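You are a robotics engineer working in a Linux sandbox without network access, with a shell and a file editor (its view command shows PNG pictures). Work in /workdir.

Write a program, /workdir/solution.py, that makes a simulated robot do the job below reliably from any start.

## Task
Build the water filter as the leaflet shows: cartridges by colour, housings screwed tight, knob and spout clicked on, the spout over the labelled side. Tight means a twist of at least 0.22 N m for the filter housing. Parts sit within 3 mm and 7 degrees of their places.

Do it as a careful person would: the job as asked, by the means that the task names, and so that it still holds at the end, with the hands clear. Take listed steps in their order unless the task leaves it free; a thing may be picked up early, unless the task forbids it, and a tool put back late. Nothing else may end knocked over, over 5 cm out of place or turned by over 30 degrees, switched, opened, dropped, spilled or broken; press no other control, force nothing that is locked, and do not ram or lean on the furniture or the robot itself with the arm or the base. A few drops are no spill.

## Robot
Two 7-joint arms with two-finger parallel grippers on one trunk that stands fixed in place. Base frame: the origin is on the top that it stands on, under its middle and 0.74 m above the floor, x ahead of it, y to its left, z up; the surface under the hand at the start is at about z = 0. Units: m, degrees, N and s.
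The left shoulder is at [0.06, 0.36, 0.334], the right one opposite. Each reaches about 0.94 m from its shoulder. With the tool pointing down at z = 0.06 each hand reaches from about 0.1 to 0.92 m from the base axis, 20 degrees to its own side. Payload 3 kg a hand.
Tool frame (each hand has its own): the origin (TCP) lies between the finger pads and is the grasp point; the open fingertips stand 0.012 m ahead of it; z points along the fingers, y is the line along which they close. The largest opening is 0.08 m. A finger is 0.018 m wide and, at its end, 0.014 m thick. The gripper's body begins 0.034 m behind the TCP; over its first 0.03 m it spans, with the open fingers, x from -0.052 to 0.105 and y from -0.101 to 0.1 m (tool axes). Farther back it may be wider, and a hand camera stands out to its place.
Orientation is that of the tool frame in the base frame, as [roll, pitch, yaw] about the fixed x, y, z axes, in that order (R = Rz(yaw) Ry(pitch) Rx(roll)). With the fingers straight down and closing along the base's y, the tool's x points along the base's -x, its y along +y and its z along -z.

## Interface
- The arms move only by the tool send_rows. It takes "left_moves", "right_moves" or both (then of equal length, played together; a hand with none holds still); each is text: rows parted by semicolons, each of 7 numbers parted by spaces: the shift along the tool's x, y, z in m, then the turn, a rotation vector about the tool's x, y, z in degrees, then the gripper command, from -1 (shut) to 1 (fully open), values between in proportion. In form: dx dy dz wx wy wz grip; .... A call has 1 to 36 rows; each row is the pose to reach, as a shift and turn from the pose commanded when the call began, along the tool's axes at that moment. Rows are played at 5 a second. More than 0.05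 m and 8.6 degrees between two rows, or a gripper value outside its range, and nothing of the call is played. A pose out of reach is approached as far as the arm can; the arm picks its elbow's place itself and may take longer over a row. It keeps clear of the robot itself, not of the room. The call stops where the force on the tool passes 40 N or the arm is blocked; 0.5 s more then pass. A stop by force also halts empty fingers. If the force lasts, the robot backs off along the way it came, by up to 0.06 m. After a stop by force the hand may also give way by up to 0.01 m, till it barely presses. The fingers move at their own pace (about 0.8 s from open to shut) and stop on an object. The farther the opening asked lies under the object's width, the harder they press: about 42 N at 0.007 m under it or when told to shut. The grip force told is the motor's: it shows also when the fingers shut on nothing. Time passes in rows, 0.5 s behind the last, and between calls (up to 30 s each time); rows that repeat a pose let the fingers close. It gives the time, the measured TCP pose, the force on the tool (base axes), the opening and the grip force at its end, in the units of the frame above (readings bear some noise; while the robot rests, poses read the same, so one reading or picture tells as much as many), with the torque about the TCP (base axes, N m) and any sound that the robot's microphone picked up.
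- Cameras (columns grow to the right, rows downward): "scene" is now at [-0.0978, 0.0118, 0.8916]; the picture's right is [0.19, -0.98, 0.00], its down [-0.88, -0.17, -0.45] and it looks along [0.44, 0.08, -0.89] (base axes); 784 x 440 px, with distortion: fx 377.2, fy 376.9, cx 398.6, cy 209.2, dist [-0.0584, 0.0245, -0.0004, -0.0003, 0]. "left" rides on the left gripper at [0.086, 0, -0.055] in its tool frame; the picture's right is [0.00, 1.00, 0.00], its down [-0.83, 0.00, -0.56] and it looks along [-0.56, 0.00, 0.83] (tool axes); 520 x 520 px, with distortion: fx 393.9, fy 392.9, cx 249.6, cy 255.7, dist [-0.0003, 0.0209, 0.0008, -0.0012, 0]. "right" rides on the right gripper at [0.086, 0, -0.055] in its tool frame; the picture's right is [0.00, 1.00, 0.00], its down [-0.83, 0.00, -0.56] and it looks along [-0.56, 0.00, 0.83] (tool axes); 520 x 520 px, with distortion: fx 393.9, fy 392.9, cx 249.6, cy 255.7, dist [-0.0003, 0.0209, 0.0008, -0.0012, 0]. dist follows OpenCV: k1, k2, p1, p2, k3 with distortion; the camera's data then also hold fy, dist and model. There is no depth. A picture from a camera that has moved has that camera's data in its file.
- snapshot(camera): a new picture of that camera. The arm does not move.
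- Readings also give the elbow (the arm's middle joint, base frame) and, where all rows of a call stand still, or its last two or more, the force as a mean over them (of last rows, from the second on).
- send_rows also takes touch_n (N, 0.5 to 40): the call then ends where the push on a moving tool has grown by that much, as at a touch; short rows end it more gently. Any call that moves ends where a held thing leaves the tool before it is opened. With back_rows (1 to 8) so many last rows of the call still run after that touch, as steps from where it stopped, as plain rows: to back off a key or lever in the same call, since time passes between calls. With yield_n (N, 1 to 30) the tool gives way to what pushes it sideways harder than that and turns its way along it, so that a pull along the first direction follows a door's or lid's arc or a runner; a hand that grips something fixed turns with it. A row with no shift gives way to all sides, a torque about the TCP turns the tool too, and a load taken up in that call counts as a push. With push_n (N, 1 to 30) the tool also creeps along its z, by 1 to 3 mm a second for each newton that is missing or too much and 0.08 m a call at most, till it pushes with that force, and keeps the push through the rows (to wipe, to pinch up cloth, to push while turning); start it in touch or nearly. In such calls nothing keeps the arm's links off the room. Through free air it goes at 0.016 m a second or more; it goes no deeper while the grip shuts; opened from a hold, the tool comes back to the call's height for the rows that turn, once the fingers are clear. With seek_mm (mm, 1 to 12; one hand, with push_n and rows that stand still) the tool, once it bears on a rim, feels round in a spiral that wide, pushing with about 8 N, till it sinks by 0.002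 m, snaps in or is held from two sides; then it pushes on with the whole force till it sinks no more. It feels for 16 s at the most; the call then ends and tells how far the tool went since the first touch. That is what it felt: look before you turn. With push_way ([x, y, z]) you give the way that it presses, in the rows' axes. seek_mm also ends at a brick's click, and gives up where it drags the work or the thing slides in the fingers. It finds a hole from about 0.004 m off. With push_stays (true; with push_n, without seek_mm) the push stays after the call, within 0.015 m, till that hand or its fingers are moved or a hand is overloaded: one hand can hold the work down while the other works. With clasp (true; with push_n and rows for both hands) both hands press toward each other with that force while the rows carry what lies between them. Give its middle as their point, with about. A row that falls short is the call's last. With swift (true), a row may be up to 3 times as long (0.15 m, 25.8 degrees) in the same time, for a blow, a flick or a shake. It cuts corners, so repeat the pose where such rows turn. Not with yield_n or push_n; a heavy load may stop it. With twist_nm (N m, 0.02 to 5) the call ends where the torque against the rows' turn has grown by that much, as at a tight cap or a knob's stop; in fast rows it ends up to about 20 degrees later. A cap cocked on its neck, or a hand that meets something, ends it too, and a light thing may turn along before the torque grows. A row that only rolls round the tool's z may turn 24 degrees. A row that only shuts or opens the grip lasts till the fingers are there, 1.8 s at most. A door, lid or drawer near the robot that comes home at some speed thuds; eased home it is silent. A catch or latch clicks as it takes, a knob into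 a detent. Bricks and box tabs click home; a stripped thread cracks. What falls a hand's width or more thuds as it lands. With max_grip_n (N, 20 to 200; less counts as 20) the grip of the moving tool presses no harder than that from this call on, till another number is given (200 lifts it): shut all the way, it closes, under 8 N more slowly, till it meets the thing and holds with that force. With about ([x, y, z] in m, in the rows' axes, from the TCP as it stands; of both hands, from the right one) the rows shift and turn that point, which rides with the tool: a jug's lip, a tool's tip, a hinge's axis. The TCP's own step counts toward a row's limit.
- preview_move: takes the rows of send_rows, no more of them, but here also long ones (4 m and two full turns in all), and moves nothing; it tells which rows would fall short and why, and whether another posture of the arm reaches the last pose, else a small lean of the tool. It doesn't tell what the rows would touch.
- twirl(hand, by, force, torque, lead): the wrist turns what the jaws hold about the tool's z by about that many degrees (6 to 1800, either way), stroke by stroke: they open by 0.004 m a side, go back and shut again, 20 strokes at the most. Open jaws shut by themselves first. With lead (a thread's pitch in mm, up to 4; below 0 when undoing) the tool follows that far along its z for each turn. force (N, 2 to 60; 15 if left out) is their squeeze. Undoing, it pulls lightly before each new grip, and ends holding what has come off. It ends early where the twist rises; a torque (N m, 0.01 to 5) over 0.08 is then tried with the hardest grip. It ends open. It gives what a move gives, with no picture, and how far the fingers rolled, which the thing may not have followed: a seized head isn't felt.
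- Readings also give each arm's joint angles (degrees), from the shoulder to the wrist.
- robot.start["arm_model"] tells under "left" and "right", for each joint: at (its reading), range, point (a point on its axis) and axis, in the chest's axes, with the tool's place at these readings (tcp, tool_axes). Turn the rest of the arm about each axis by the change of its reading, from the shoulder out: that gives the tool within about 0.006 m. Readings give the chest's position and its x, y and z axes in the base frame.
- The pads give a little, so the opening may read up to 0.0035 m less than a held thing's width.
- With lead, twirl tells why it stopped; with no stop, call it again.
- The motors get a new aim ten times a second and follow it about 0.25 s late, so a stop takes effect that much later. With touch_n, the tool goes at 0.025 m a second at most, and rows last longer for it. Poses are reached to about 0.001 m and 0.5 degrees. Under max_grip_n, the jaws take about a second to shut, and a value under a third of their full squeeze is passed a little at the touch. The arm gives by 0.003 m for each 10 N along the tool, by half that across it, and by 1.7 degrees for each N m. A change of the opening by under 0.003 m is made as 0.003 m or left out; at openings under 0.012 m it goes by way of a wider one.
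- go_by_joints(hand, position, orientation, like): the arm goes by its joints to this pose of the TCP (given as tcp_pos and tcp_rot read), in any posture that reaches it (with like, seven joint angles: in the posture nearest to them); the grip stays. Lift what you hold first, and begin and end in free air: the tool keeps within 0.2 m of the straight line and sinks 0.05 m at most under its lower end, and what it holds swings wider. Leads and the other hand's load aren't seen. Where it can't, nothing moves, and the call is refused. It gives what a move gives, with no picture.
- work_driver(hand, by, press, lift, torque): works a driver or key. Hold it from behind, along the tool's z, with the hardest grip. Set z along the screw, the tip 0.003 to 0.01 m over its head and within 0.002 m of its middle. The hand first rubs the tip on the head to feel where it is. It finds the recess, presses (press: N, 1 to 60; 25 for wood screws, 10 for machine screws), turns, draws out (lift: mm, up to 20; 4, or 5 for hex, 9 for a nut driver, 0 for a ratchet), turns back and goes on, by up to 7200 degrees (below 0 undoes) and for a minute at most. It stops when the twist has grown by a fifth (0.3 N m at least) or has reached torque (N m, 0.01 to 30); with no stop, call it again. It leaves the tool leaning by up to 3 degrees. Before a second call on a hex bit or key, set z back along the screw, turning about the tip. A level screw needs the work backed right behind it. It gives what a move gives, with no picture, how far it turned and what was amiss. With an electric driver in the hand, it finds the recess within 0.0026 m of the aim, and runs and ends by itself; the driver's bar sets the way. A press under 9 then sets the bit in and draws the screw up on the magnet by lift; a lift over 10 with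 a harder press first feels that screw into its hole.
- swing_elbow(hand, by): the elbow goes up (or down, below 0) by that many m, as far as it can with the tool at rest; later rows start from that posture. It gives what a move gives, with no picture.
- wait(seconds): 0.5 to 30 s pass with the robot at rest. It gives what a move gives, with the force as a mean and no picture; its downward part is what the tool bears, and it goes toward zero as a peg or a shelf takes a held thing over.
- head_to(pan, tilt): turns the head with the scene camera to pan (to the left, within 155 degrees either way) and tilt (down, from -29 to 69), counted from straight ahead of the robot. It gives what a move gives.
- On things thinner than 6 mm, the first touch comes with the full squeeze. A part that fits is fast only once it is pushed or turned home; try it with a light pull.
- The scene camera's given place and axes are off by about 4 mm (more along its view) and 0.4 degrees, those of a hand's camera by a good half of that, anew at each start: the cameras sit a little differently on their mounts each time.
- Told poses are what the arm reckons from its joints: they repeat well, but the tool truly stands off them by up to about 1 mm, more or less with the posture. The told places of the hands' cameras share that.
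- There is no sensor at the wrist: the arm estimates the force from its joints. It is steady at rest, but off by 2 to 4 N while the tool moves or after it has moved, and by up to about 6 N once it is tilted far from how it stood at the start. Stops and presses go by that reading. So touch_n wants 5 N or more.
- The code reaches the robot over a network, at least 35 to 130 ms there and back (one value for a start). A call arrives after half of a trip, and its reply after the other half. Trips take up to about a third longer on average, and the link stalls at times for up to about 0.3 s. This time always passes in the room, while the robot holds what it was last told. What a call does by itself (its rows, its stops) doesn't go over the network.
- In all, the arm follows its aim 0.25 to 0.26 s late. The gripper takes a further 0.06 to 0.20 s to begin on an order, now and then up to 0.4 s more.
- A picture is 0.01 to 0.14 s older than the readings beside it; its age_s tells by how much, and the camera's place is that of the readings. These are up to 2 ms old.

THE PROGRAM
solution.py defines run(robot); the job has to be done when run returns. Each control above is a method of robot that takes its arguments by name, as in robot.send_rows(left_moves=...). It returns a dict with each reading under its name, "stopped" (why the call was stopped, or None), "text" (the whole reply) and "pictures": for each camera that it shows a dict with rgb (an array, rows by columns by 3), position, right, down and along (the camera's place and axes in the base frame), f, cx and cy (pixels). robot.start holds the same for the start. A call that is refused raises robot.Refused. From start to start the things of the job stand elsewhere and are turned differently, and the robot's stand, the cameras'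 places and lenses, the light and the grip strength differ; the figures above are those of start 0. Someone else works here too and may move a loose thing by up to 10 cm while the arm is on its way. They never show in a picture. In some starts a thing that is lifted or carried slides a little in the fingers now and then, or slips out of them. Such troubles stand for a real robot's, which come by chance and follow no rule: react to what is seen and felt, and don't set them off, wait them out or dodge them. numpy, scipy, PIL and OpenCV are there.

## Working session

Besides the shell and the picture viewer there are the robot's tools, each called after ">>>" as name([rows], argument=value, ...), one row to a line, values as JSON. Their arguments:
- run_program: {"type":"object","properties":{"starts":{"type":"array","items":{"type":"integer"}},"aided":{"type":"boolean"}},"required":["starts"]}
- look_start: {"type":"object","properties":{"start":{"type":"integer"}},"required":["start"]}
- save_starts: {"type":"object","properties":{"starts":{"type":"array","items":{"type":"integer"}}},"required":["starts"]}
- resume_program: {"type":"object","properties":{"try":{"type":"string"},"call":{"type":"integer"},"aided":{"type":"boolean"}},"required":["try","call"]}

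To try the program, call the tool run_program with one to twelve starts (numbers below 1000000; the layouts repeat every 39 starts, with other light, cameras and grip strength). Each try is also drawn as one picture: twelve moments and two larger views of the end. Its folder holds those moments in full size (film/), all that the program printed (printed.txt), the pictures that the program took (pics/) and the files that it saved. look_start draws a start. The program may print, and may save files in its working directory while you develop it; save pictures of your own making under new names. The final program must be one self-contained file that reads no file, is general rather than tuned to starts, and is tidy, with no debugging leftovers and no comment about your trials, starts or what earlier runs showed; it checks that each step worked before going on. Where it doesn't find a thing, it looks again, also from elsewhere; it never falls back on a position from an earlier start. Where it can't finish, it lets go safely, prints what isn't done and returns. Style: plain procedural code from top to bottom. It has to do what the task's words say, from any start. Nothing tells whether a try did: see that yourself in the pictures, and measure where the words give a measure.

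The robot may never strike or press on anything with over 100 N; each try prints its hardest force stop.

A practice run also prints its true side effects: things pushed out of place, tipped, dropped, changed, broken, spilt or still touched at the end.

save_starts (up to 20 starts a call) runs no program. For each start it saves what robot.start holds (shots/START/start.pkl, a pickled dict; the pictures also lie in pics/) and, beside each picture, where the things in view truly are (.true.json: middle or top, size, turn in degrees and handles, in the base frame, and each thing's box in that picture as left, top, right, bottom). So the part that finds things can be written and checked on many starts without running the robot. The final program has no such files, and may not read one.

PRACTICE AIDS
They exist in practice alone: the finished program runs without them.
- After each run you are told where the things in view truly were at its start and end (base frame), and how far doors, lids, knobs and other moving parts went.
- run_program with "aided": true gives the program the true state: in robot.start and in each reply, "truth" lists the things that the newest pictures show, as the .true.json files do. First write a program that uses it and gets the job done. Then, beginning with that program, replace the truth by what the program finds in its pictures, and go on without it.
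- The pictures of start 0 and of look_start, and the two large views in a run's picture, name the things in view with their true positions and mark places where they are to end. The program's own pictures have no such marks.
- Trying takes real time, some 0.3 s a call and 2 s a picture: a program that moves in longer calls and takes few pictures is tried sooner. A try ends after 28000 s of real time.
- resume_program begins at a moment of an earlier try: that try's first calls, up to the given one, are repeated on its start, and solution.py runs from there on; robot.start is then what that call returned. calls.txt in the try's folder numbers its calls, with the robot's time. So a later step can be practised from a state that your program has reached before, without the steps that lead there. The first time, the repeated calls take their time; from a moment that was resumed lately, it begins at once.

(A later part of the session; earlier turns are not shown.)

```bash
cd /workdir; ls; wc -l src/*.py; cat src/p1.py src/p2.py
```

```text
dev
pics
runs
shots
solution.py
src
start0
view
  207 src/p1.py
  109 src/p2.py
   93 src/p3.py
  191 src/p4.py
  187 src/p5.py
  257 src/p6.py
 1044 total
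"""Build the water filter in the leaflet's order: rings, cartridges, housings, knob, spout.

Things are found by their colours in overhead pictures and measured by fitting their outlines to
close pictures. Every move is checked against a model of the table, the things and the robot.
Poses are 4 x 4 matrices in the base frame; lengths are in metres and angles in degrees.
"""
import itertools
import time

import cv2
import numpy as np
from scipy.sparse.csgraph import dijkstra
from scipy.spatial.transform import Rotation

state = {}
things = {}


class Trouble(Exception):
    """A step did not go as planned."""


# ---------------------------------------------------------------------------------- geometry

X, Y, Z = 0, 1, 2
inverse = np.linalg.inv


def length(vectors):
    return np.sqrt(np.einsum('...i,...i', vectors, vectors))


def ramp(value, low, high):
    return np.clip((value - low) / (high - low), 0, 1)


def shift(x=0.0, y=0.0, z=0.0):
    offset = np.stack(np.broadcast_arrays(x, y, z), -1)
    pose = np.zeros(offset.shape[:-1] + (4, 4)) + np.eye(4)
    pose[..., :3, 3] = offset
    return pose


def turn(axis, degrees):
    angle = np.radians(degrees)
    i, j = (axis + 1) % 3, (axis + 2) % 3
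    pose = np.zeros(np.shape(angle) + (4, 4)) + np.eye(4)
    pose[..., i, i] = pose[..., j, j] = np.cos(angle)
    pose[..., j, i] = np.sin(angle)
    pose[..., i, j] = -np.sin(angle)
    return pose


def as_pose(motion):
    """The pose of six numbers: a shift and a rotation vector."""
    pose = shift(*motion[:3])
    pose[:3, :3] = Rotation.from_rotvec(np.radians(motion[3:])).as_matrix()
    return pose


def as_motion(pose):
    return np.r_[pose[:3, 3], np.degrees(Rotation.from_matrix(pose[:3, :3]).as_rotvec())]


def apply(pose, points):
    return points @ np.swapaxes(pose[..., :3, :3], -1, -2) + pose[..., None, :3, 3]


def tilt_of(pose):
    return np.degrees(np.arccos(np.clip(pose[Z, Z], -1, 1)))


def grid(xs, ys, zs):
    return np.stack(np.meshgrid(xs, ys, zs, indexing='ij'), -1).reshape(-1, 3).astype(float)


def circles(*rims, x=0.0, y=0.0, count=40):
    """Points on level circles, each given as (radius, height)."""
    angle = np.linspace(0, 2 * np.pi, count, endpoint=False)
    return np.vstack([np.c_[x + r * np.cos(angle), y + r * np.sin(angle), z + 0 * angle]
                      for r, z in rims])


def block(xs, ys, zs, frame=np.eye(4)):
    """A solid is (pose, half sizes, radius): a block has no radius, a rod no half width."""
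    low, high = np.sort([xs, ys, zs], 1).T
    return frame @ shift(*(low + high) / 2), (high - low) / 2, 0.0


def rod(radius, zs, x=0.0, y=0.0, frame=np.eye(4)):
    return frame @ shift(x, y, np.mean(zs)), np.array([0, 0, np.ptp(zs) / 2]), radius


def placed(pose, solids):
    return [(pose @ frame, half, radius) for frame, half, radius in solids]


def skin(solids, gap=0.013):
    """Points on the surfaces of solids."""
    found = []
    for frame, half, radius in solids:
        xs, ys, zs = (np.linspace(-h, h, int(2 * h / gap) + 2) for h in half)
        if radius:
            points = circles(*[(radius, z) for z in zs], count=int(6.3 * radius / gap) + 4)
        else:
            points = grid(xs, ys, zs)
            points = points[np.isclose(abs(points), half).any(1)]
        found.append(apply(frame, points))
    return np.vstack(found)


def distance(points, solids, most=0.12):
    """How far each point is from the nearest solid, up to a limit; below zero inside."""
    flat = points.reshape(-1, 3)
    least = np.full(len(flat), most)
    low, high = flat.min(0) - most, flat.max(0) + most
    frames, halves, radii = map(np.array, zip(*solids))
    extent = np.einsum('nij,nj->ni', abs(frames[:, :3, :3]), halves) + radii[:, None]
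    near = ((frames[:, :3, 3] + extent > low) & (frames[:, :3, 3] - extent < high)).all(1)
    for frame, half, radius in zip(frames[near], halves[near], radii[near]):
        x, y, z = abs(frame[:3, :3].T @ (flat - frame[:3, 3]).T) - half[:, None]
        side = np.sqrt(np.maximum(x, 0) ** 2 + np.maximum(y, 0) ** 2) + np.minimum(np.maximum(x, y), 0) - radius
        gap = np.sqrt(np.maximum(side, 0) ** 2 + np.maximum(z, 0) ** 2) + np.minimum(np.maximum(side, z), 0)
        least = np.minimum(least, gap)
    return least.reshape(points.shape[:-1])


def first_hit(origin, directions, solids, grow):
    """How far rays of unit length run before they enter one of the grown solids."""
    nearest = np.full(len(directions), np.inf)
    for frame, half, radius in solids:
        start = (origin - frame[:3, 3]) @ frame[:3, :3]
        way = frame[:3, :3].T @ directions.T + 1e-12
        size = half + grow + [radius, radius, 0]
        middle, reach = -start[:, None] / way, abs(size[:, None] / way)
        enter, leave = (middle - reach).max(0), (middle + reach).min(0)
        if radius:
            square = way[X] ** 2 + way[Y] ** 2
            middle = -(start[:2] @ way[:2]) / square
            inside = middle ** 2 + (size[X] ** 2 - start[:2] @ start[:2]) / square
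            reach = np.sqrt(inside.clip(0))
            enter, leave = np.maximum(enter, middle - reach), np.minimum(leave, middle + reach)
        nearest = np.where((enter < leave) & (enter > 0), np.minimum(nearest, enter), nearest)
    return nearest


# ---------------------------------------------------------------------------------- the parts
# A part's frame has its origin in the middle of its underside as it is fitted, z up.

NECKS = (-0.135, -0.05, 0.035)
SOCKET, STEM = 0.105, 0.152
COLOURS = ('beige', 'black', 'blue')
RINGS_ON_BOARD = (-0.110, -0.023, 0.064)
SPOUT_ON_BOARD = shift(0.124, 0.010, 0.0125) @ turn(Y, 3)
ARCH = shift(0.035, 0, 0.125)
LEAFLET_FRONT = shift(-0.096, 0, 0.002) @ turn(Y, 28)
SIZE = {'ring': (0.0285, 0.005), 'cartridge': (0.0185, 0.112), 'housing': (0.0285, 0.13),
        'knob': (0.014, 0.02)}

SOLIDS = {
    'base': [block((-0.178, 0.178), (-0.043, 0.043), (0, 0.035)),
             *[rod(0.023, (0.036, 0.053), x) for x in NECKS],
             *[rod(0.006, (0.036, 0.063), x) for x in NECKS],
             rod(0.0105, (0.036, 0.058), SOCKET), rod(0.011, (0.036, 0.044), STEM),
             rod(0.003, (0.044, 0.055), STEM)],
    'board': [block((-0.15, 0.15), (-0.04, 0.04), (0, 0.012)),
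              block((-0.142, 0.096), (-0.014, 0.014), (0.012, 0.02)),
              rod(0.0095, (0.012, 0.032), 0.124, 0.010)],
    'leaflet': [block((0, 0.1), (-0.21, 0.21), (0, 0.297), LEAFLET_FRONT)],
    'ring': [rod(0.0275, (0.0005, 0.0045))],
    'cartridge': [rod(0.018, (0, 0.112)), rod(0.0185, (0.107, 0.112))],
    'housing': [rod(0.0285, (0, 0.02)), rod(0.0265, (0.02, 0.113)), rod(0.028, (0.113, 0.126)),
                rod(0.024, (0.126, 0.13))],
    'knob': [rod(0.0135, (0, 0.016)), rod(0.01, (0.016, 0.02))],
    'spout': [rod(0.005, (0, 0.125)), rod(0.009, (0.02, 0.043)), rod(0.005, (0.11, 0.125), 0.07),
              *[rod(0.005, (-0.007, 0.007), -0.0345, 0, ARCH @ turn(Y, a))
                for a in np.arange(11.25, 180, 22.5)]],
}


def rounded_rectangle(half_x, half_y, radius, z):
    return np.vstack([circles((radius, z), x=x * (half_x - radius), y=y * (half_y - radius), count=12)
                      for x in (-1, 1) for y in (-1, 1)])


# Each set of points stands for the outline of its convex hull.
OUTLINES = {
    'base': [np.vstack([rounded_rectangle(0.18, 0.045, 0.004, z) for z in (0.004, 0.032)]
                       + [rounded_rectangle(0.177, 0.042, 0.002, z) for z in (0, 0.036)]),
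             *[circles((0.023, 0.036), (0.023, 0.052), (0.022, 0.053), x=x) for x in NECKS],
             *[grid([x - 0.016, x + 0.016], [-0.04, -0.032], [0.0362]) for x in NECKS[1:]],
             circles((0.0105, 0.036), (0.0105, 0.058), x=SOCKET)],
    'board': [grid([-0.15, 0.15], [-0.04, 0.04], [0, 0.012])],
    'ring': [circles((0.0272, 0), (0.0285, 0.0013), (0.0285, 0.0037), (0.0272, 0.005))],
    'cartridge': [circles((0.0185, 0), (0.0185, 0.005)), circles((0.0185, 0.107), (0.0185, 0.112)),
                  circles((0.018, 0.005), (0.018, 0.107)), circles((0.007, 0)), circles((0.007, 0.112))],
    'housing': [circles((0.0285, 0), (0.0285, 0.02)), circles((0.0265, 0.02), (0.0265, 0.113)),
                circles((0.028, 0.113), (0.028, 0.126), (0.024, 0.13)), circles((0.024, 0.13))],
    'knob': [circles((0.0135, 0), (0.0135, 0.016), (0.01, 0.02))],
    'leaflet': [apply(LEAFLET_FRONT, grid(0, [-0.21, 0.21], [0, 0.297]))],
    'spout': [circles((0.009, 0.02), (0.009, 0.043)), circles((0.009, 0.043)),
              circles((0.005, 0.045), (0.005, 0.125)), circles((0.005, 0.11), (0.005, 0.125), x=0.07),
              *[apply(ARCH @ turn(Y, np.array([a, a + 22.5])),
                      circles((0.005, 0), x=-0.035, count=16)).reshape(-1, 3)
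                for a in np.arange(0, 180, 22.5)]],
}


# ---------------------------------------------------------------------------------- the robot's shape

HANDS = ('left', 'right')
OTHER = {'left': 'right', 'right': 'left'}
MIRROR = {'left': -1, 'right': 1}
UPPER_ARM, FOREARM, HAND = np.array([[0.0825, 0, 0.316], [-0.0825, 0, 0.384], [-0.088, 0, 0.207]])
JOINT_AXES = (Z, Y, Z, Y, Z, Y, Z)
JOINT_OFFSETS = {3: UPPER_ARM, 4: FOREARM, 6: HAND}
LOWEST = np.array([-164, -99, -164, 35, -164, -33, -209])
HIGHEST = np.array([164, 99, 164, 174, 164, 179, 119])
PARKED = np.array([25., -22, -45, 90, 0, 100, -30])
OVERHEAD = np.array([0., -19, 0, 117, 0, 117, 0])
ASIDE = np.array([[23., 7, 0, 91, 18, 122, 27], [-20, -5, 0, 105, -15, 122, 60]])
FINGERTIP = 0.013
STAND = [rod(0.025, (0, 0.8), frame=turn(Y, -6.8)), rod(0.05, (0, 0.1)),
         *[block((-0.1, 0.12), (y - 0.1, y + 0.1), (0, 0.03)) for y in (-0.36, 0.36)]]

# Balls that cover an arm: link, centre in the link's frame, radius.
BALLS = np.array([
    [0, 0, 0, -0.27, 0.085], [0, -0.08, 0, -0.28, 0.08], [1, 0, 0, -0.17, 0.06],
    [1, 0, -0.03, -0.09, 0.06], [1, 0, -0.07, 0, 0.062], [1, 0, 0, 0, 0.06], [2, 0, 0.07, 0, 0.062],
    [2, 0, 0.035, 0.08, 0.06], [2, 0, 0, 0.16, 0.058], [3, 0, 0, 0.23, 0.058],
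    [3, 0.045, 0.03, 0.28, 0.058], [3, 0.0825, 0.055, 0.316, 0.056], [4, 0, -0.055, 0, 0.056],
    [4, -0.045, -0.03, 0.04, 0.058], [4, -0.0825, 0, 0.1, 0.058], [5, 0, 0, -0.22, 0.058],
    [5, 0, 0.04, -0.17, 0.045], [5, 0, 0.07, -0.115, 0.04], [5, 0, 0.08, -0.06, 0.04],
    [5, 0, 0.075, 0, 0.055], [6, 0, 0, 0, 0.055], [6, -0.088, 0, -0.035, 0.05],
    [6, -0.088, 0, 0.02, 0.05], [7, 0, 0, -0.13, 0.047], [7, 0, 0.075, -0.11, 0.03],
    [7, 0, -0.075, -0.11, 0.03], [7, 0, 0.077, -0.06, 0.032], [7, 0, -0.077, -0.06, 0.032],
    [7, 0, 0.035, -0.065, 0.034], [7, 0, -0.035, -0.065, 0.034], [7, -0.03, 0, -0.06, 0.028],
    [7, 0.093, 0, -0.065, 0.028], [7, 0.05, 0, -0.08, 0.018], [7, 0, 0.048, -0.012, 0.026],
    [7, 0, -0.048, -0.012, 0.026], [7, 0, 0, -0.01, 0.026]])
BALL_LINK, BALL_RADIUS = BALLS[:, 0].astype(int), BALLS[:, 4]

GRIPPER_BODY = [block((-0.022, 0.022), (-0.102, 0.102), (-0.034, -0.115)),
                block((-0.052, -0.022), (-0.018, 0.018), (-0.04, -0.08)),
                block((0.07, 0.113), (-0.016, 0.016), (-0.042, -0.088)),
                block((0.022, 0.07), (-0.012, 0.012), (-0.06, -0.095))]


def fingers(opening):
    finger = [block((-0.009, 0.009), (0, 0.015), (-0.009, FINGERTIP)),
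              block((-0.0105, 0.0105), (-0.012, 0), (-0.03, 0), shift(0, 0.015, -0.008) @ turn(X, 27))]
    return placed(shift(y=opening / 2), finger) + placed(turn(Z, 180) @ shift(y=opening / 2), finger)


def links(hand, posture):
    """The frames of an arm's eight links; the last is the tool's."""
    frames = [shift(0.06, -0.36 * MIRROR[hand], 0.334) + np.zeros(np.shape(posture)[:-1] + (4, 4))]
    for joint, axis in enumerate(JOINT_AXES):
        step = turn(axis, posture[..., joint] * (MIRROR[hand] if axis == Z else 1))
        step[..., :3, 3] = JOINT_OFFSETS.get(joint, 0)
        frames.append(frames[-1] @ step)
    return np.stack(frames, -3)


def tool_at(hand, posture):
    return links(hand, posture)[..., -1, :, :]


def arm_balls(hand, posture):
    frames = links(hand, posture)[..., BALL_LINK, :3, :]
    return np.einsum('...nij,nj->...ni', frames[..., :3], BALLS[:, 1:4]) + frames[..., 3]


def postures(hand, tool):
    """The postures that reach a tool pose, for the last joint in steps of four degrees."""
    mirror = MIRROR[hand]
    last = np.arange(LOWEST[6] + 3, HIGHEST[6], 4.0)
    wrist = tool @ turn(Z, -mirror * last) @ shift(*-HAND)
    reach = wrist[:, :3, 3] - [0.06, -0.36 * mirror, 0.334]
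    upper, fore = length(UPPER_ARM), length(FOREARM)
    cosine = (length(reach) ** 2 - upper ** 2 - fore ** 2) / (2 * upper * fore)
    elbow = np.degrees(np.arccos(cosine.clip(-1, 1)) + np.arctan2(UPPER_ARM[X], UPPER_ARM[Z])
                       - np.arctan2(FOREARM[X], FOREARM[Z]))
    in_forearm = turn(Y, -elbow)[:, :3, :3] @ UPPER_ARM + FOREARM
    in_wrist = np.einsum('nji,nj->ni', wrist[:, :3, :3], reach)
    sine = -in_wrist[:, Y] / in_forearm[:, X]
    possible = (abs(cosine) < 1) & (abs(sine) < 1)
    angle = np.degrees(np.arcsin(sine.clip(-1, 1)))
    found = []
    for roll, flip in itertools.product((angle, 180 - angle), (1, -1)):
        bend = np.degrees(np.arctan2(in_forearm[:, X] * np.cos(np.radians(roll)), in_forearm[:, Z])
                          - np.arctan2(in_wrist[:, X], in_wrist[:, Z]))
        arm = wrist @ turn(Y, -bend) @ turn(Z, -roll) @ turn(Y, -elbow)
        shoulder = np.degrees([mirror * np.arctan2(flip * arm[:, Y, Z], flip * arm[:, X, Z]),
                               flip * np.arccos(arm[:, Z, Z].clip(-1, 1)),
                               mirror * np.arctan2(flip * arm[:, Z, Y], -flip * arm[:, Z, X])])
        posture = (np.c_[shoulder.T, elbow, mirror * roll, bend, last] - LOWEST) % 360 + LOWEST
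        found.append(posture[possible & (posture < HIGHEST).all(1)])
    return np.vstack(found)


def follow(hand, posture, goal):
    """Where the least joint motion leads on a short way to the goal, and whether it arrives."""
    signs = np.array([MIRROR[hand] if axis == Z else 1 for axis in JOINT_AXES])
    for _ in range(3):
        frames = links(hand, posture)[..., :3, :]
        tool = frames[..., -1, :, :]
        twist = sum(np.cross(tool[..., i], goal[..., :3, i]) for i in range(3)) / 2
        error = np.concatenate([goal[..., :3, 3] - tool[..., 3], 0.3 * twist], -1)
        axes = np.stack([frames[..., i + 1, :, axis] for i, axis in enumerate(JOINT_AXES)], -2)
        axes = axes * signs[:, None]
        levers = tool[..., None, :, 3] - frames[..., 1:, :, 3]
        effect = np.concatenate([np.cross(axes, levers), 0.3 * axes], -1)
        normal = np.swapaxes(effect, -1, -2) @ effect + 1e-5 * np.eye(6)
        posture = posture + np.degrees(effect @ np.linalg.solve(normal, error[..., None]))[..., 0]
    return posture, length(error) < 0.002
```

```bash
cd /workdir; cat src/p3.py src/p4.py src/p5.py
```

```text
# ---------------------------------------------------------------------------------- moving the hands

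def call(control, **arguments):
    state['reply'] = getattr(state['robot'], control)(**arguments)
    return state['reply']


def reading(hand, name):
    return np.array(state['reply'][f'{hand}_{name}'], float)


def joints(hand):
    return reading(hand, 'joint angles')


def tool_pose(hand):
    pose = shift(*reading(hand, 'tcp_pos'))
    pose[:3, :3] = Rotation.from_euler('xyz', reading(hand, 'tcp_rot'), degrees=True).as_matrix()
    return pose


def heard(*sounds):
    lines = [line for line in state['reply']['text'].splitlines() if line.startswith('heard')]
    return any(sound in line for sound in sounds for line in lines)


def check_load(hand):
    """Notice a thing that has left the fingers, and keep the place of one that has not."""
    load = state['load']
    if load and load['hand'] == hand:
        if reading(hand, 'finger_gap') < min(load['gap'] - 0.002, 0.6 * load['gap']):
            state['load'] = None
            raise Trouble(f'the {load["name"]} left the fingers')
        things[load['name']]['pose'] = tool_pose(hand) @ load['hold']


def play(hand, motions, **options):
    """Play rows, each a motion from the present pose; tell why they were stopped, if so."""
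    rows = ';'.join(' '.join(f'{n:.5f}' for n in (*motion, state['grip'][hand])) for motion in motions)
    stopped = call('send_rows', **{f'{hand}_moves': rows}, **options)['stopped']
    check_load(hand)
    return stopped


def set_fingers(hand, opening, **options):
    state['grip'][hand] = opening / 0.04 - 1
    play(hand, [np.zeros(6)], **options)


def slide(hand, goal, speed=0.16, **options):
    """Move the tool in a straight line; tell why it was stopped, if so."""
    motion = as_motion(inverse(tool_pose(hand)) @ goal)
    count = int(max(length(motion[:3]) * 5 / speed, length(motion[3:]) / 6)) + 1
    parts = np.arange(1, min(count, 36) + 1) / count
    stopped = play(hand, [motion * part for part in parts], **options)
    return slide(hand, goal, speed, **options) if count > 36 and not stopped else stopped


def reach(hand, goal, speed=0.16, within=0.002, tip=np.zeros(3)):
    """Move through free air, and correct until the tip, given in the tool's frame, is in place."""
    for _ in range(3):
        if slide(hand, goal, speed):
            raise Trouble('the hand met something on its way')
        miss = length(apply(tool_pose(hand), tip[None]) - apply(goal, tip[None]))[0]
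        if miss < within:
            return
    if miss > 0.003:
        raise Trouble('the hand fell short of its goal')


def lower_to_touch(hand, goal, force=7, speed=0.02):
    """Move toward the goal until something is felt; tell how far above the goal that was."""
    slide(hand, goal, speed, touch_n=force)
    return tool_pose(hand)[Z, 3] - goal[Z, 3]


def swing(hand, posture):
    """Go straight in joint space, in legs on which the tool keeps near a straight line."""
    start = joints(hand)
    path = tool_at(hand, np.linspace(start, posture, 9))[:, :3, 3]
    stray = length(path - np.linspace(path[0], path[-1], 9)).max()
    if stray > 0.16 or path[:, Z].min() < min(path[0, Z], path[-1, Z]) - 0.035:
        swing(hand, (start + posture) / 2)
        return swing(hand, posture)
    tool = tool_at(hand, posture)
    angles = Rotation.from_matrix(tool[:3, :3]).as_euler('xyz', degrees=True)
    reply = call('go_by_joints', hand=hand, position=tool[:3, 3].tolist(),
                 orientation=angles.tolist(), like=posture.tolist())
    check_load(hand)
    if reply['stopped'] or length(tool_pose(hand)[:3, 3] - tool[:3, 3]) > 0.01:
        raise Trouble('the arm was stopped on its way')


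# ---------------------------------------------------------------------------------- pictures

def project(view, points):
    """The pixels of points, and how far ahead of the camera they lie."""
    local = (points - view['pose'][:3, 3]) @ view['pose'][:3, :3]
    ahead = local[..., Z].clip(1e-4)
    x, y = local[..., X] / ahead, local[..., Y] / ahead
    k1, k2, p1, p2, k3 = view['dist']
    square = np.minimum(x * x + y * y, 4)
    radial = 1 + square * (k1 + square * (k2 + square * k3))
    u = x * radial + 2 * p1 * x * y + p2 * (square + 2 * x * x)
    v = y * radial + 2 * p2 * x * y + p1 * (square + 2 * y * y)
    return np.stack([view['f'] * u + view['cx'], view['fy'] * v + view['cy']], -1)


def in_frame(view, pixels):
    height, width = view['image'].shape[:2]
    u, v = pixels[..., 0], pixels[..., 1]
    return (u > 2) & (u < width - 3) & (v > 2) & (v < height - 3)


def sample(view, image, points):
    """The picture's values at those of the points that lie in it."""
    pixels = project(view, points)
    u, v = np.rint(pixels[in_frame(view, pixels)]).astype(int).T
    return image[v, u]


def colour_maps(view):
    """How much each pixel is of each colour, judged against the table's wood in this camera."""
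    red, green, blue = np.moveaxis(np.log(view['image'] + 4), -1, 0)
    colour = np.stack([red - blue, green - (red + blue) / 2, (red + green + blue) / 3], -1)
    if view['camera'] not in state['wood']:
        table = sample(view, colour, grid(np.arange(0.15, 0.7, 0.01), np.arange(-0.5, 0.5, 0.01), 0))
        state['wood'][view['camera']] = np.median(table[table[:, 0] > np.median(table[:, 0]) - 0.2], 0)
    warmth, tint, light = np.moveaxis(colour - state['wood'][view['camera']], -1, 0)
    slope = np.hypot(*np.gradient(light))
    maps = {'light': light, 'warmth': warmth, 'edge': ramp(slope, 0.04, 0.1),
            'black': ramp(light, -0.6, -1.0), 'dark': ramp(light, 0.25, -0.1),
            'red': cv2.dilate(ramp(tint, -0.04, -0.16) * ramp(warmth, -0.3, -0.1), np.ones((3, 3))),
            'blue': ramp(warmth, -0.7, -1.0) * ramp(light, -1.7, -1.3),
            'grey': ramp(warmth, -0.22, -0.4) * ramp(warmth, -0.95, -0.75) * ramp(light, -1.2, -0.9),
            'beige': ramp(warmth, -0.45, -0.33) * ramp(tint - 0.12 * warmth, 0.005, 0.03)
            * ramp(light, -1.0, -0.6), 'wood': ramp(warmth, -0.3, -0.15)}
    maps['other'] = 1 - maps['wood']
    maps['pale'] = maps['other'] * ramp(light, 0.1, 0.4)
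    return maps


def robot_solids(camera):
    """What of the robot may stand in a camera's view."""
    solids = list(STAND)
    for hand in HANDS:
        shown = (BALL_LINK < 7) | (hand != camera)
        solids += [rod(r, (-0.8 * r, 0.8 * r), frame=shift(*centre))
                   for centre, r in zip(arm_balls(hand, joints(hand))[shown], BALL_RADIUS[shown])]
        solids += placed(tool_pose(hand), fingers(reading(hand, 'finger_gap')))
    return solids


def take_picture(camera):
    time.sleep(0.2)
    picture = call('snapshot', camera=camera)['pictures'][camera]
    left, _, right = np.linalg.svd(np.column_stack([picture[k] for k in ('right', 'down', 'along')]))
    pose = shift(*picture['position'])
    pose[:3, :3] = left @ right
    view = {key: picture[key] for key in ('f', 'fy', 'cx', 'cy', 'dist')}
    view.update(camera=camera, pose=pose @ state['mount'].get(camera, np.eye(4)),
                image=cv2.GaussianBlur(picture['rgb'].astype(np.float32), (0, 0), 0.7),
                robot=robot_solids(camera))
    view['maps'] = colour_maps(view)
    return view


def solids_of(names):
    return [solid for name in names
            for solid in placed(things[name]['pose'], SOLIDS[things[name]['kind']])]


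def all_but(*names):
    return [name for name in things if name not in names]


# ---------------------------------------------------------------------------------- fitting outlines

def outline_points(view, kind, pose, hiding):
    """Points, in the thing's frame, on its visible outlines, with the outlines' normals."""
    points, normals = [], []
    for part in OUTLINES[kind]:
        pixels = project(view, apply(pose, part)).clip(-1e4, 1e4)
        corners = cv2.convexHull(pixels.astype(np.float32), returnPoints=False).ravel()
        ends = np.roll(corners, -1)
        sides = pixels[ends] - pixels[corners]
        run = np.r_[0, np.cumsum(length(sides))]
        at = np.arange(1.5, run[-1], max(3, run[-1] / 600))
        side = np.searchsorted(run, at, 'right') - 1
        share = ((at - run[side]) / length(sides[side]))[:, None]
        points.append(part[corners[side]] * (1 - share) + part[ends[side]] * share)
        normals.append(sides[side, ::-1] * [1, -1] / length(sides[side])[:, None])
    points, normals = np.vstack(points), np.vstack(normals)
    origin = view['pose'][:3, 3]
    rays = apply(pose, points) - origin
    far = length(rays)
    rays /= far[:, None]
    shown = (in_frame(view, project(view, apply(pose, points)))
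             & (first_hit(origin, rays, placed(pose, SOLIDS[kind]), -0.0006) > far - 0.002)
             & (first_hit(origin, rays, hiding + view['robot'], 0.0015) > far - 0.003))
    return points[shown], normals[shown]


def edge_strengths(view, pixels, normals, offsets):
    """How sharply the colour changes at these offsets along each normal."""
    along = np.r_[offsets[0] - 0.5, offsets, offsets[-1] + 0.5]
    line = (pixels[:, None] + along[:, None] * normals[:, None]).astype(np.float32)
    colours = cv2.remap(view['image'], line[..., 0], line[..., 1], cv2.INTER_CUBIC,
                        borderMode=cv2.BORDER_REPLICATE)
    change = colours[:, 2:] - colours[:, :-2]
    brightness = change.mean(-1)
    return np.hypot(brightness, 2 * length(change - brightness[..., None]))


def best_guess(strengths, offsets, effects, now):
    """Search at random, ever more narrowly, for the change that lays most outline on edges."""
    gain = ramp(strengths, 2, 9) * (strengths >= cv2.dilate(strengths, np.ones((1, 9))) * 0.7)
    rows = np.arange(len(gain))[:, None]
    guesses = np.zeros((1, len(now)))
    for spread in (1.0, 0.6, 0.35, 0.2, 0.1, 0.05):
        guesses = np.repeat(guesses, 1500 // len(guesses), 0)
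        guesses[1:] += state['random'].normal(0, spread, guesses[1:].shape)
        blurred = cv2.GaussianBlur(gain, (41, 1), 1 + 4 * spread)
        at = np.rint((effects @ guesses.T - offsets[0]) * 2).astype(int).clip(0, len(offsets) - 1)
        score = blurred[rows, at].mean(0) / blurred.max(1).mean().clip(1e-6)
        guesses = guesses[np.argsort(0.004 * length(guesses + now) ** 2 - score)[:30]]
    return guesses[0]


def fit(views, kind, pose, frame, spread, hiding, mount_spread=np.zeros(6)):
    """Fit a thing's outlines to pictures.

    The thing may shift and turn in the given frame, and the camera on its mount, by about the
    given spreads. Returns the thing's pose, the camera's correction and the share of the outline
    that lies on edges.
    """
    spread = np.r_[spread, mount_spread]
    steps = np.diag(spread)[spread > 0]
    change = np.zeros(len(steps))

    def posed(change):
        motion = change @ steps
        return frame @ as_pose(motion[:6]) @ inverse(frame) @ pose, as_pose(motion[6:])

    def pixels_of(view, points, change):
        thing, mount = posed(change)
        return project(dict(view, pose=view['pose'] @ mount), apply(thing, points))

    for span in (45, 12, 4, 2.5, 2):
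        offsets = np.arange(-span, span + 0.1, 0.5)
        strengths, effects = [], []
        for view in views:
            thing, mount = posed(change)
            points, normals = outline_points(dict(view, pose=view['pose'] @ mount), kind, thing, hiding)
            if len(points):
                pixels = pixels_of(view, points, change)
                strengths.append(edge_strengths(view, pixels, normals, offsets))
                effects.append(np.column_stack([
                    ((pixels_of(view, points, change + 0.01 * step) - pixels) * normals).sum(1) * 100
                    for step in np.eye(len(change))]))
        if sum(map(len, strengths)) < 12:
            return pose, np.eye(4), 0.0
        strengths, effects = np.vstack(strengths), np.vstack(effects)
        if span > 5:
            scale = span / 45
            some = slice(None, None, len(strengths) // 400 + 1)
            change = change + scale * best_guess(strengths[some], offsets, effects[some] * scale,
                                                 change / scale * (span == 45))
            continue
        middle, before, after = strengths[:, 1:-1], strengths[:, :-2], strengths[:, 2:]
        peaks = middle * (middle >= after) * (middle > before) * np.exp(-(offsets[1:-1] / span) ** 2)
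        at = np.arange(len(peaks)), peaks.argmax(1)
        bend = np.maximum(2 * middle[at] - before[at] - after[at], 1e-6)
        miss = offsets[1:-1][at[1]] + (0.25 * (after[at] - before[at]) / bend).clip(-0.5, 0.5)
        weight = ramp(peaks.max(1), 2, 7)
        step = np.zeros(len(change))
        for tolerance in (span / 2, span / 3, 0.7, 0.6):
            trust = weight / (1 + ((miss - effects @ step) / tolerance) ** 2) ** 2
            normal = effects.T @ (effects * trust[:, None]) + np.eye(len(change))
            step = np.linalg.solve(normal, effects.T @ (trust * miss) - change)
        change = change + step
    return *posed(change), float(np.mean(weight * np.exp(-(miss - effects @ step) ** 2)))


# ---------------------------------------------------------------------------------- finding things
# A clue is (colour, points in the thing's frame, the way that they face).

def on_top(colour, points):
    return colour, points, points * 0 + [0, 0, 1]


def on_side(colour, radius, *heights):
    points = circles(*[(radius, z) for z in heights], count=12)
    return colour, points, points * [1, 1, 0] / radius


def on_ends(colour, radius, height):
    points = circles((radius, 0), (radius, height), count=10)
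    return colour, points, np.sign(points - height / 2) * [0, 0, 1]


def both(*clues):
    return clues[0][0], *(np.vstack([clue[part] for clue in clues]) for part in (1, 2))


def standing(kind):
    """A stance is (resting pose, the turns to try, more clues)."""
    colour, points, normals = on_side('wood', SIZE[kind][0] + 0.014, 0)
    return np.eye(4), [0], [(colour, points, normals + [0, 0, 0.3])]


def lying(kind):
    radius, height = SIZE[kind]
    around = np.vstack([grid(0, [-radius - 0.014, radius + 0.014], np.linspace(0, height, 4)),
                        grid(0, [-0.01, 0.01], [-0.02, height + 0.02])])
    return (shift(z=radius) @ turn(Y, 90) @ shift(z=-height / 2), np.arange(0, 180, 12),
            [('wood', around, around * 0 + [-1, 0, 0])])


def cartridge_clues(colour):
    return [on_side(colour, 0.018, 0.056), on_side(colour, 0.018, 0.012, 0.035, 0.077, 0.1),
            both(on_ends('grey', 0.013, 0.112), on_side('grey', 0.0185, 0.002, 0.11)),
            on_ends('dark', 0.002, 0.112)]


SPOUT_LINE = np.vstack([grid(0, 0, np.arange(0.02, 0.12, 0.015)),
                        (ARCH @ turn(Y, np.arange(0, 200, 15)) @ [-0.035, 0, 0, 1])[:, :3]])
CLUES = {
    'leaflet': [on_top('other', apply(LEAFLET_FRONT, grid(0, [-0.02, 0.02], [0.03, 0.1, 0.2]))),
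                on_top('edge', apply(LEAFLET_FRONT, np.vstack([
                    grid(0, [-0.21, 0.21], np.linspace(0, 0.297, 8)),
                    grid(0, np.linspace(-0.21, 0.21, 8), [0, 0.297])]))),
                on_top('pale', apply(LEAFLET_FRONT, grid(0, np.linspace(-0.2, 0.2, 9), [0.01, 0.29]))),
                on_top('wood', np.vstack([grid(-0.11, np.linspace(-0.2, 0.2, 9), 0),
                                          grid([-0.09, -0.06, -0.03], [-0.24, 0.24], 0)]))],
    'base': [on_top('grey', circles((0.015, 0.036), (0.035, 0.036), count=6)),
             on_top('grey', grid(np.linspace(-0.17, 0.17, 9), [-0.036, 0.036], 0.036)),
             on_top('wood', np.vstack([grid(np.linspace(-0.17, 0.17, 6), [-0.068, 0.068], 0.02),
                                       grid([-0.2, 0.2], [-0.03, 0, 0.03], 0.02)])),
             on_top('pale', grid([-0.172, -0.092, -0.008, 0.075, 0.128, 0.172], [-0.02, 0.02], 0.036)),
             on_top('dark', np.vstack([circles((0.014, 0.05), x=x, count=6) for x in NECKS]))],
    'board': [on_top('edge', circles((0.005, 0.02), (0.012, 0.02), count=6)),
              on_top('wood', grid(np.linspace(-0.14, 0.14, 6), [-0.034, 0.034], 0.012)),
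              on_top('red', np.vstack([circles((0.026, 0.024), x=x, count=8) for x in RINGS_ON_BOARD])),
              on_top('edge', np.vstack([grid(np.linspace(-0.15, 0.15, 10), [-0.04, 0.04], 0.012),
                                        grid([-0.15, 0.15], np.linspace(-0.04, 0.04, 10), 0.012)])),
              on_top('edge', grid(np.linspace(-0.14, 0.09, 8), [-0.012, 0.012], 0.02)),
              on_top('edge', apply(SPOUT_ON_BOARD, SPOUT_LINE)),
              on_top('other', apply(SPOUT_ON_BOARD, SPOUT_LINE))],
    'ring': [on_top('red', circles((0.026, 0.004), count=24))],
    'housing': [on_side('grey', 0.027, 0.055, 0.075),
                both(on_side('pale', 0.028, 0.005, 0.015), on_top('pale', circles((0.027, 0.02), count=6))),
                both(on_side('pale', 0.028, 0.116, 0.124), on_top('pale', circles((0.02, 0.13), count=12))),
                on_side('other', 0.026, 0.03, 0.05, 0.08, 0.1), on_side('dark', 0.026, 0.04, 0.065, 0.09)],
    'knob': [both(on_side('blue', 0.013, 0.004, 0.014), on_ends('blue', 0.008, 0.02))],
    **{f'{colour} cartridge': cartridge_clues(colour) for colour in COLOURS},
}
STANCES = {
    'leaflet': [(np.eye(4), np.arange(-50, 51, 5), [])],
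    'base': [(np.eye(4), np.arange(0, 360, 8), [])],
    'board': [(np.eye(4), np.arange(0, 360, 8), [])],
    'ring': [(np.eye(4), [0], [])],
    'cartridge': [standing('cartridge'), lying('cartridge')],
    'housing': [standing('housing'), lying('housing')],
    'knob': [standing('knob')],
}


def hide(view, solids):
    """Note, for every third pixel, how far the view is free."""
    if 'free' not in view:
        height, width = view['image'].shape[:2]
        pixels = grid(np.arange(1, width + 1, 3), np.arange(1, height + 1, 3), 0)[:, None, :2]
        lens = np.array([[view['f'], 0, view['cx']], [0, view['fy'], view['cy']], [0, 0, 1]])
        rays = cv2.undistortPoints(pixels.copy(), lens, np.array(view['dist']))[:, 0]
        rays = np.c_[rays, np.ones(len(rays))] @ view['pose'][:3, :3].T
        view['rays'] = rays / length(rays)[:, None]
        view['free'] = np.full(((width + 2) // 3, (height + 2) // 3), np.inf)
    hit = first_hit(view['pose'][:3, 3], view['rays'], solids, 0.008)
    view['free'] = np.minimum(view['free'], hit.reshape(view['free'].shape))


def agreement(views, clue, poses, blur):
    """For each pose, how much of a clue's colour the pictures show at its points."""
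    colour, points, normals = clue
    places, facing = apply(poses, points), normals @ np.swapaxes(poses[:, :3, :3], 1, 2)
    total, weight = 0.002 * len(points), 0.02 * len(points)
    for view in views:
        pixels = project(view, places)
        inside = in_frame(view, pixels)
        u, v = np.moveaxis(np.rint(pixels * inside[..., None]).astype(int), -1, 0)
        rays = view['pose'][:3, 3] - places
        far = length(rays)
        seen = inside * (view['free'][u // 3, v // 3] > far + 0.04)
        seen = seen * ((facing * rays).sum(-1) / far - 0.15).clip(0)
        total += (seen * cv2.GaussianBlur(view['maps'][colour], (0, 0), blur)[v, u]).sum(1)
        weight += seen.sum(1)
    return total / weight


def search(views, clues, stance, yaws, spots):
    """The pose in this stance that fits the clues best, and how well, from 0 to 1."""
    def poses(guesses):
        return shift(*guesses[:, :3].T) @ turn(Z, guesses[:, 3]) @ stance

    score = agreement(views, clues[0], shift(*spots.T) @ stance, 3)
    spots = spots[np.argsort(-score)[:min(2500, (score > 0.4 * score.max()).sum())]]
    guesses = np.c_[np.repeat(spots, len(yaws), 0), np.tile(yaws, len(spots))]
    for blur, spread in ((3, 1.0), (2, 0.6), (1.2, 0.3), (1, 0.15), (0.8, 0)):
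        score = np.ones(len(guesses))
        for clue in clues[1:] + clues[:1]:
            score = score * (agreement(views, clue, poses(guesses), blur) + 0.02)
            best = np.argsort(-score)[:max(1500, len(score) // 2)]
            guesses, score = guesses[best], score[best]
        if spread:
            guesses = np.repeat(guesses[:75], 20, 0)
            guesses += (state['random'].normal(0, spread, guesses.shape)
                        * [0.005, 0.005, 0, 3 * (len(yaws) > 1)])
    return poses(guesses)[0], score[0] ** (1 / len(clues))


def table_limits(views):
    """The table's far, right and left edges."""
    xs, ys = np.arange(0.2, 1.0, 0.01), np.arange(-0.9, 0.9, 0.01)
    shown = agreement(views, on_top('wood', np.zeros((1, 3))), shift(*grid(xs, ys, 0).T), 1)
    wood = cv2.morphologyEx((shown > 0.6).reshape(len(xs), -1).astype(np.uint8), cv2.MORPH_OPEN,
                            np.ones((4, 4)))
    across = ys[wood[:45].mean(0) > 0.25]
    along = xs[wood[:, (ys > across.min()) & (ys < across.max())].mean(1) > 0.25]
    return along.max(), across.min(), across.max()


def carry(name, pose):
    """Give a thing a new pose, and with it those that ride on it."""
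    motion = pose @ inverse(things[name]['pose'])
    for other, thing in things.items():
        if other == name or thing['on'] == name:
            thing['pose'] = motion @ thing['pose']


def level_fit(views, name, spread):
    """Fit a thing's outlines, letting it shift and turn on what it rests on."""
    thing = things[name]
    frame = shift(*middle_of(name))
    round_one = thing['kind'] in SIZE and abs(thing['pose'][Z, Z]) > 0.99
    spread = [spread, spread, 0, 0, 0, 0 if round_one else 400 * spread]
    pose, _, share = fit(views, thing['kind'], thing['pose'], frame, spread, solids_of(all_but(name)))
    return pose, share


def middle_of(name):
    thing = things[name]
    return (thing['pose'] @ shift(z=SIZE.get(thing['kind'], (0, 0))[1] / 2))[:3, 3]


def find(views, name):
    """Search the pictures for a thing, and add it to the things if it is there."""
    kind = next(word for word in name.split() if word in SOLIDS)
    far, right, left = state['table']
    spots = grid(np.arange(0.05, far, 0.01), np.arange(right + 0.02, left - 0.02, 0.01), 0)
    if 'board' in things:
        spots[distance(spots + [0, 0, 0.018], solids_of(['board'])) < 0.005, Z] = 0.02
    spots = spots[distance(spots + [0, 0, 0.004], solids_of(all_but('board')) + STAND) > 0.005]
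    clues = CLUES.get(name) or CLUES[kind]
    pose, score = max((search(views, clues + more, stance, yaws, spots)
                       for stance, yaws, more in STANCES[kind]), key=lambda found: found[1])
    state['score'] = score
    if score > 0.3:
        things[name] = {'kind': kind, 'pose': pose, 'on': None}
    return score > 0.3
```

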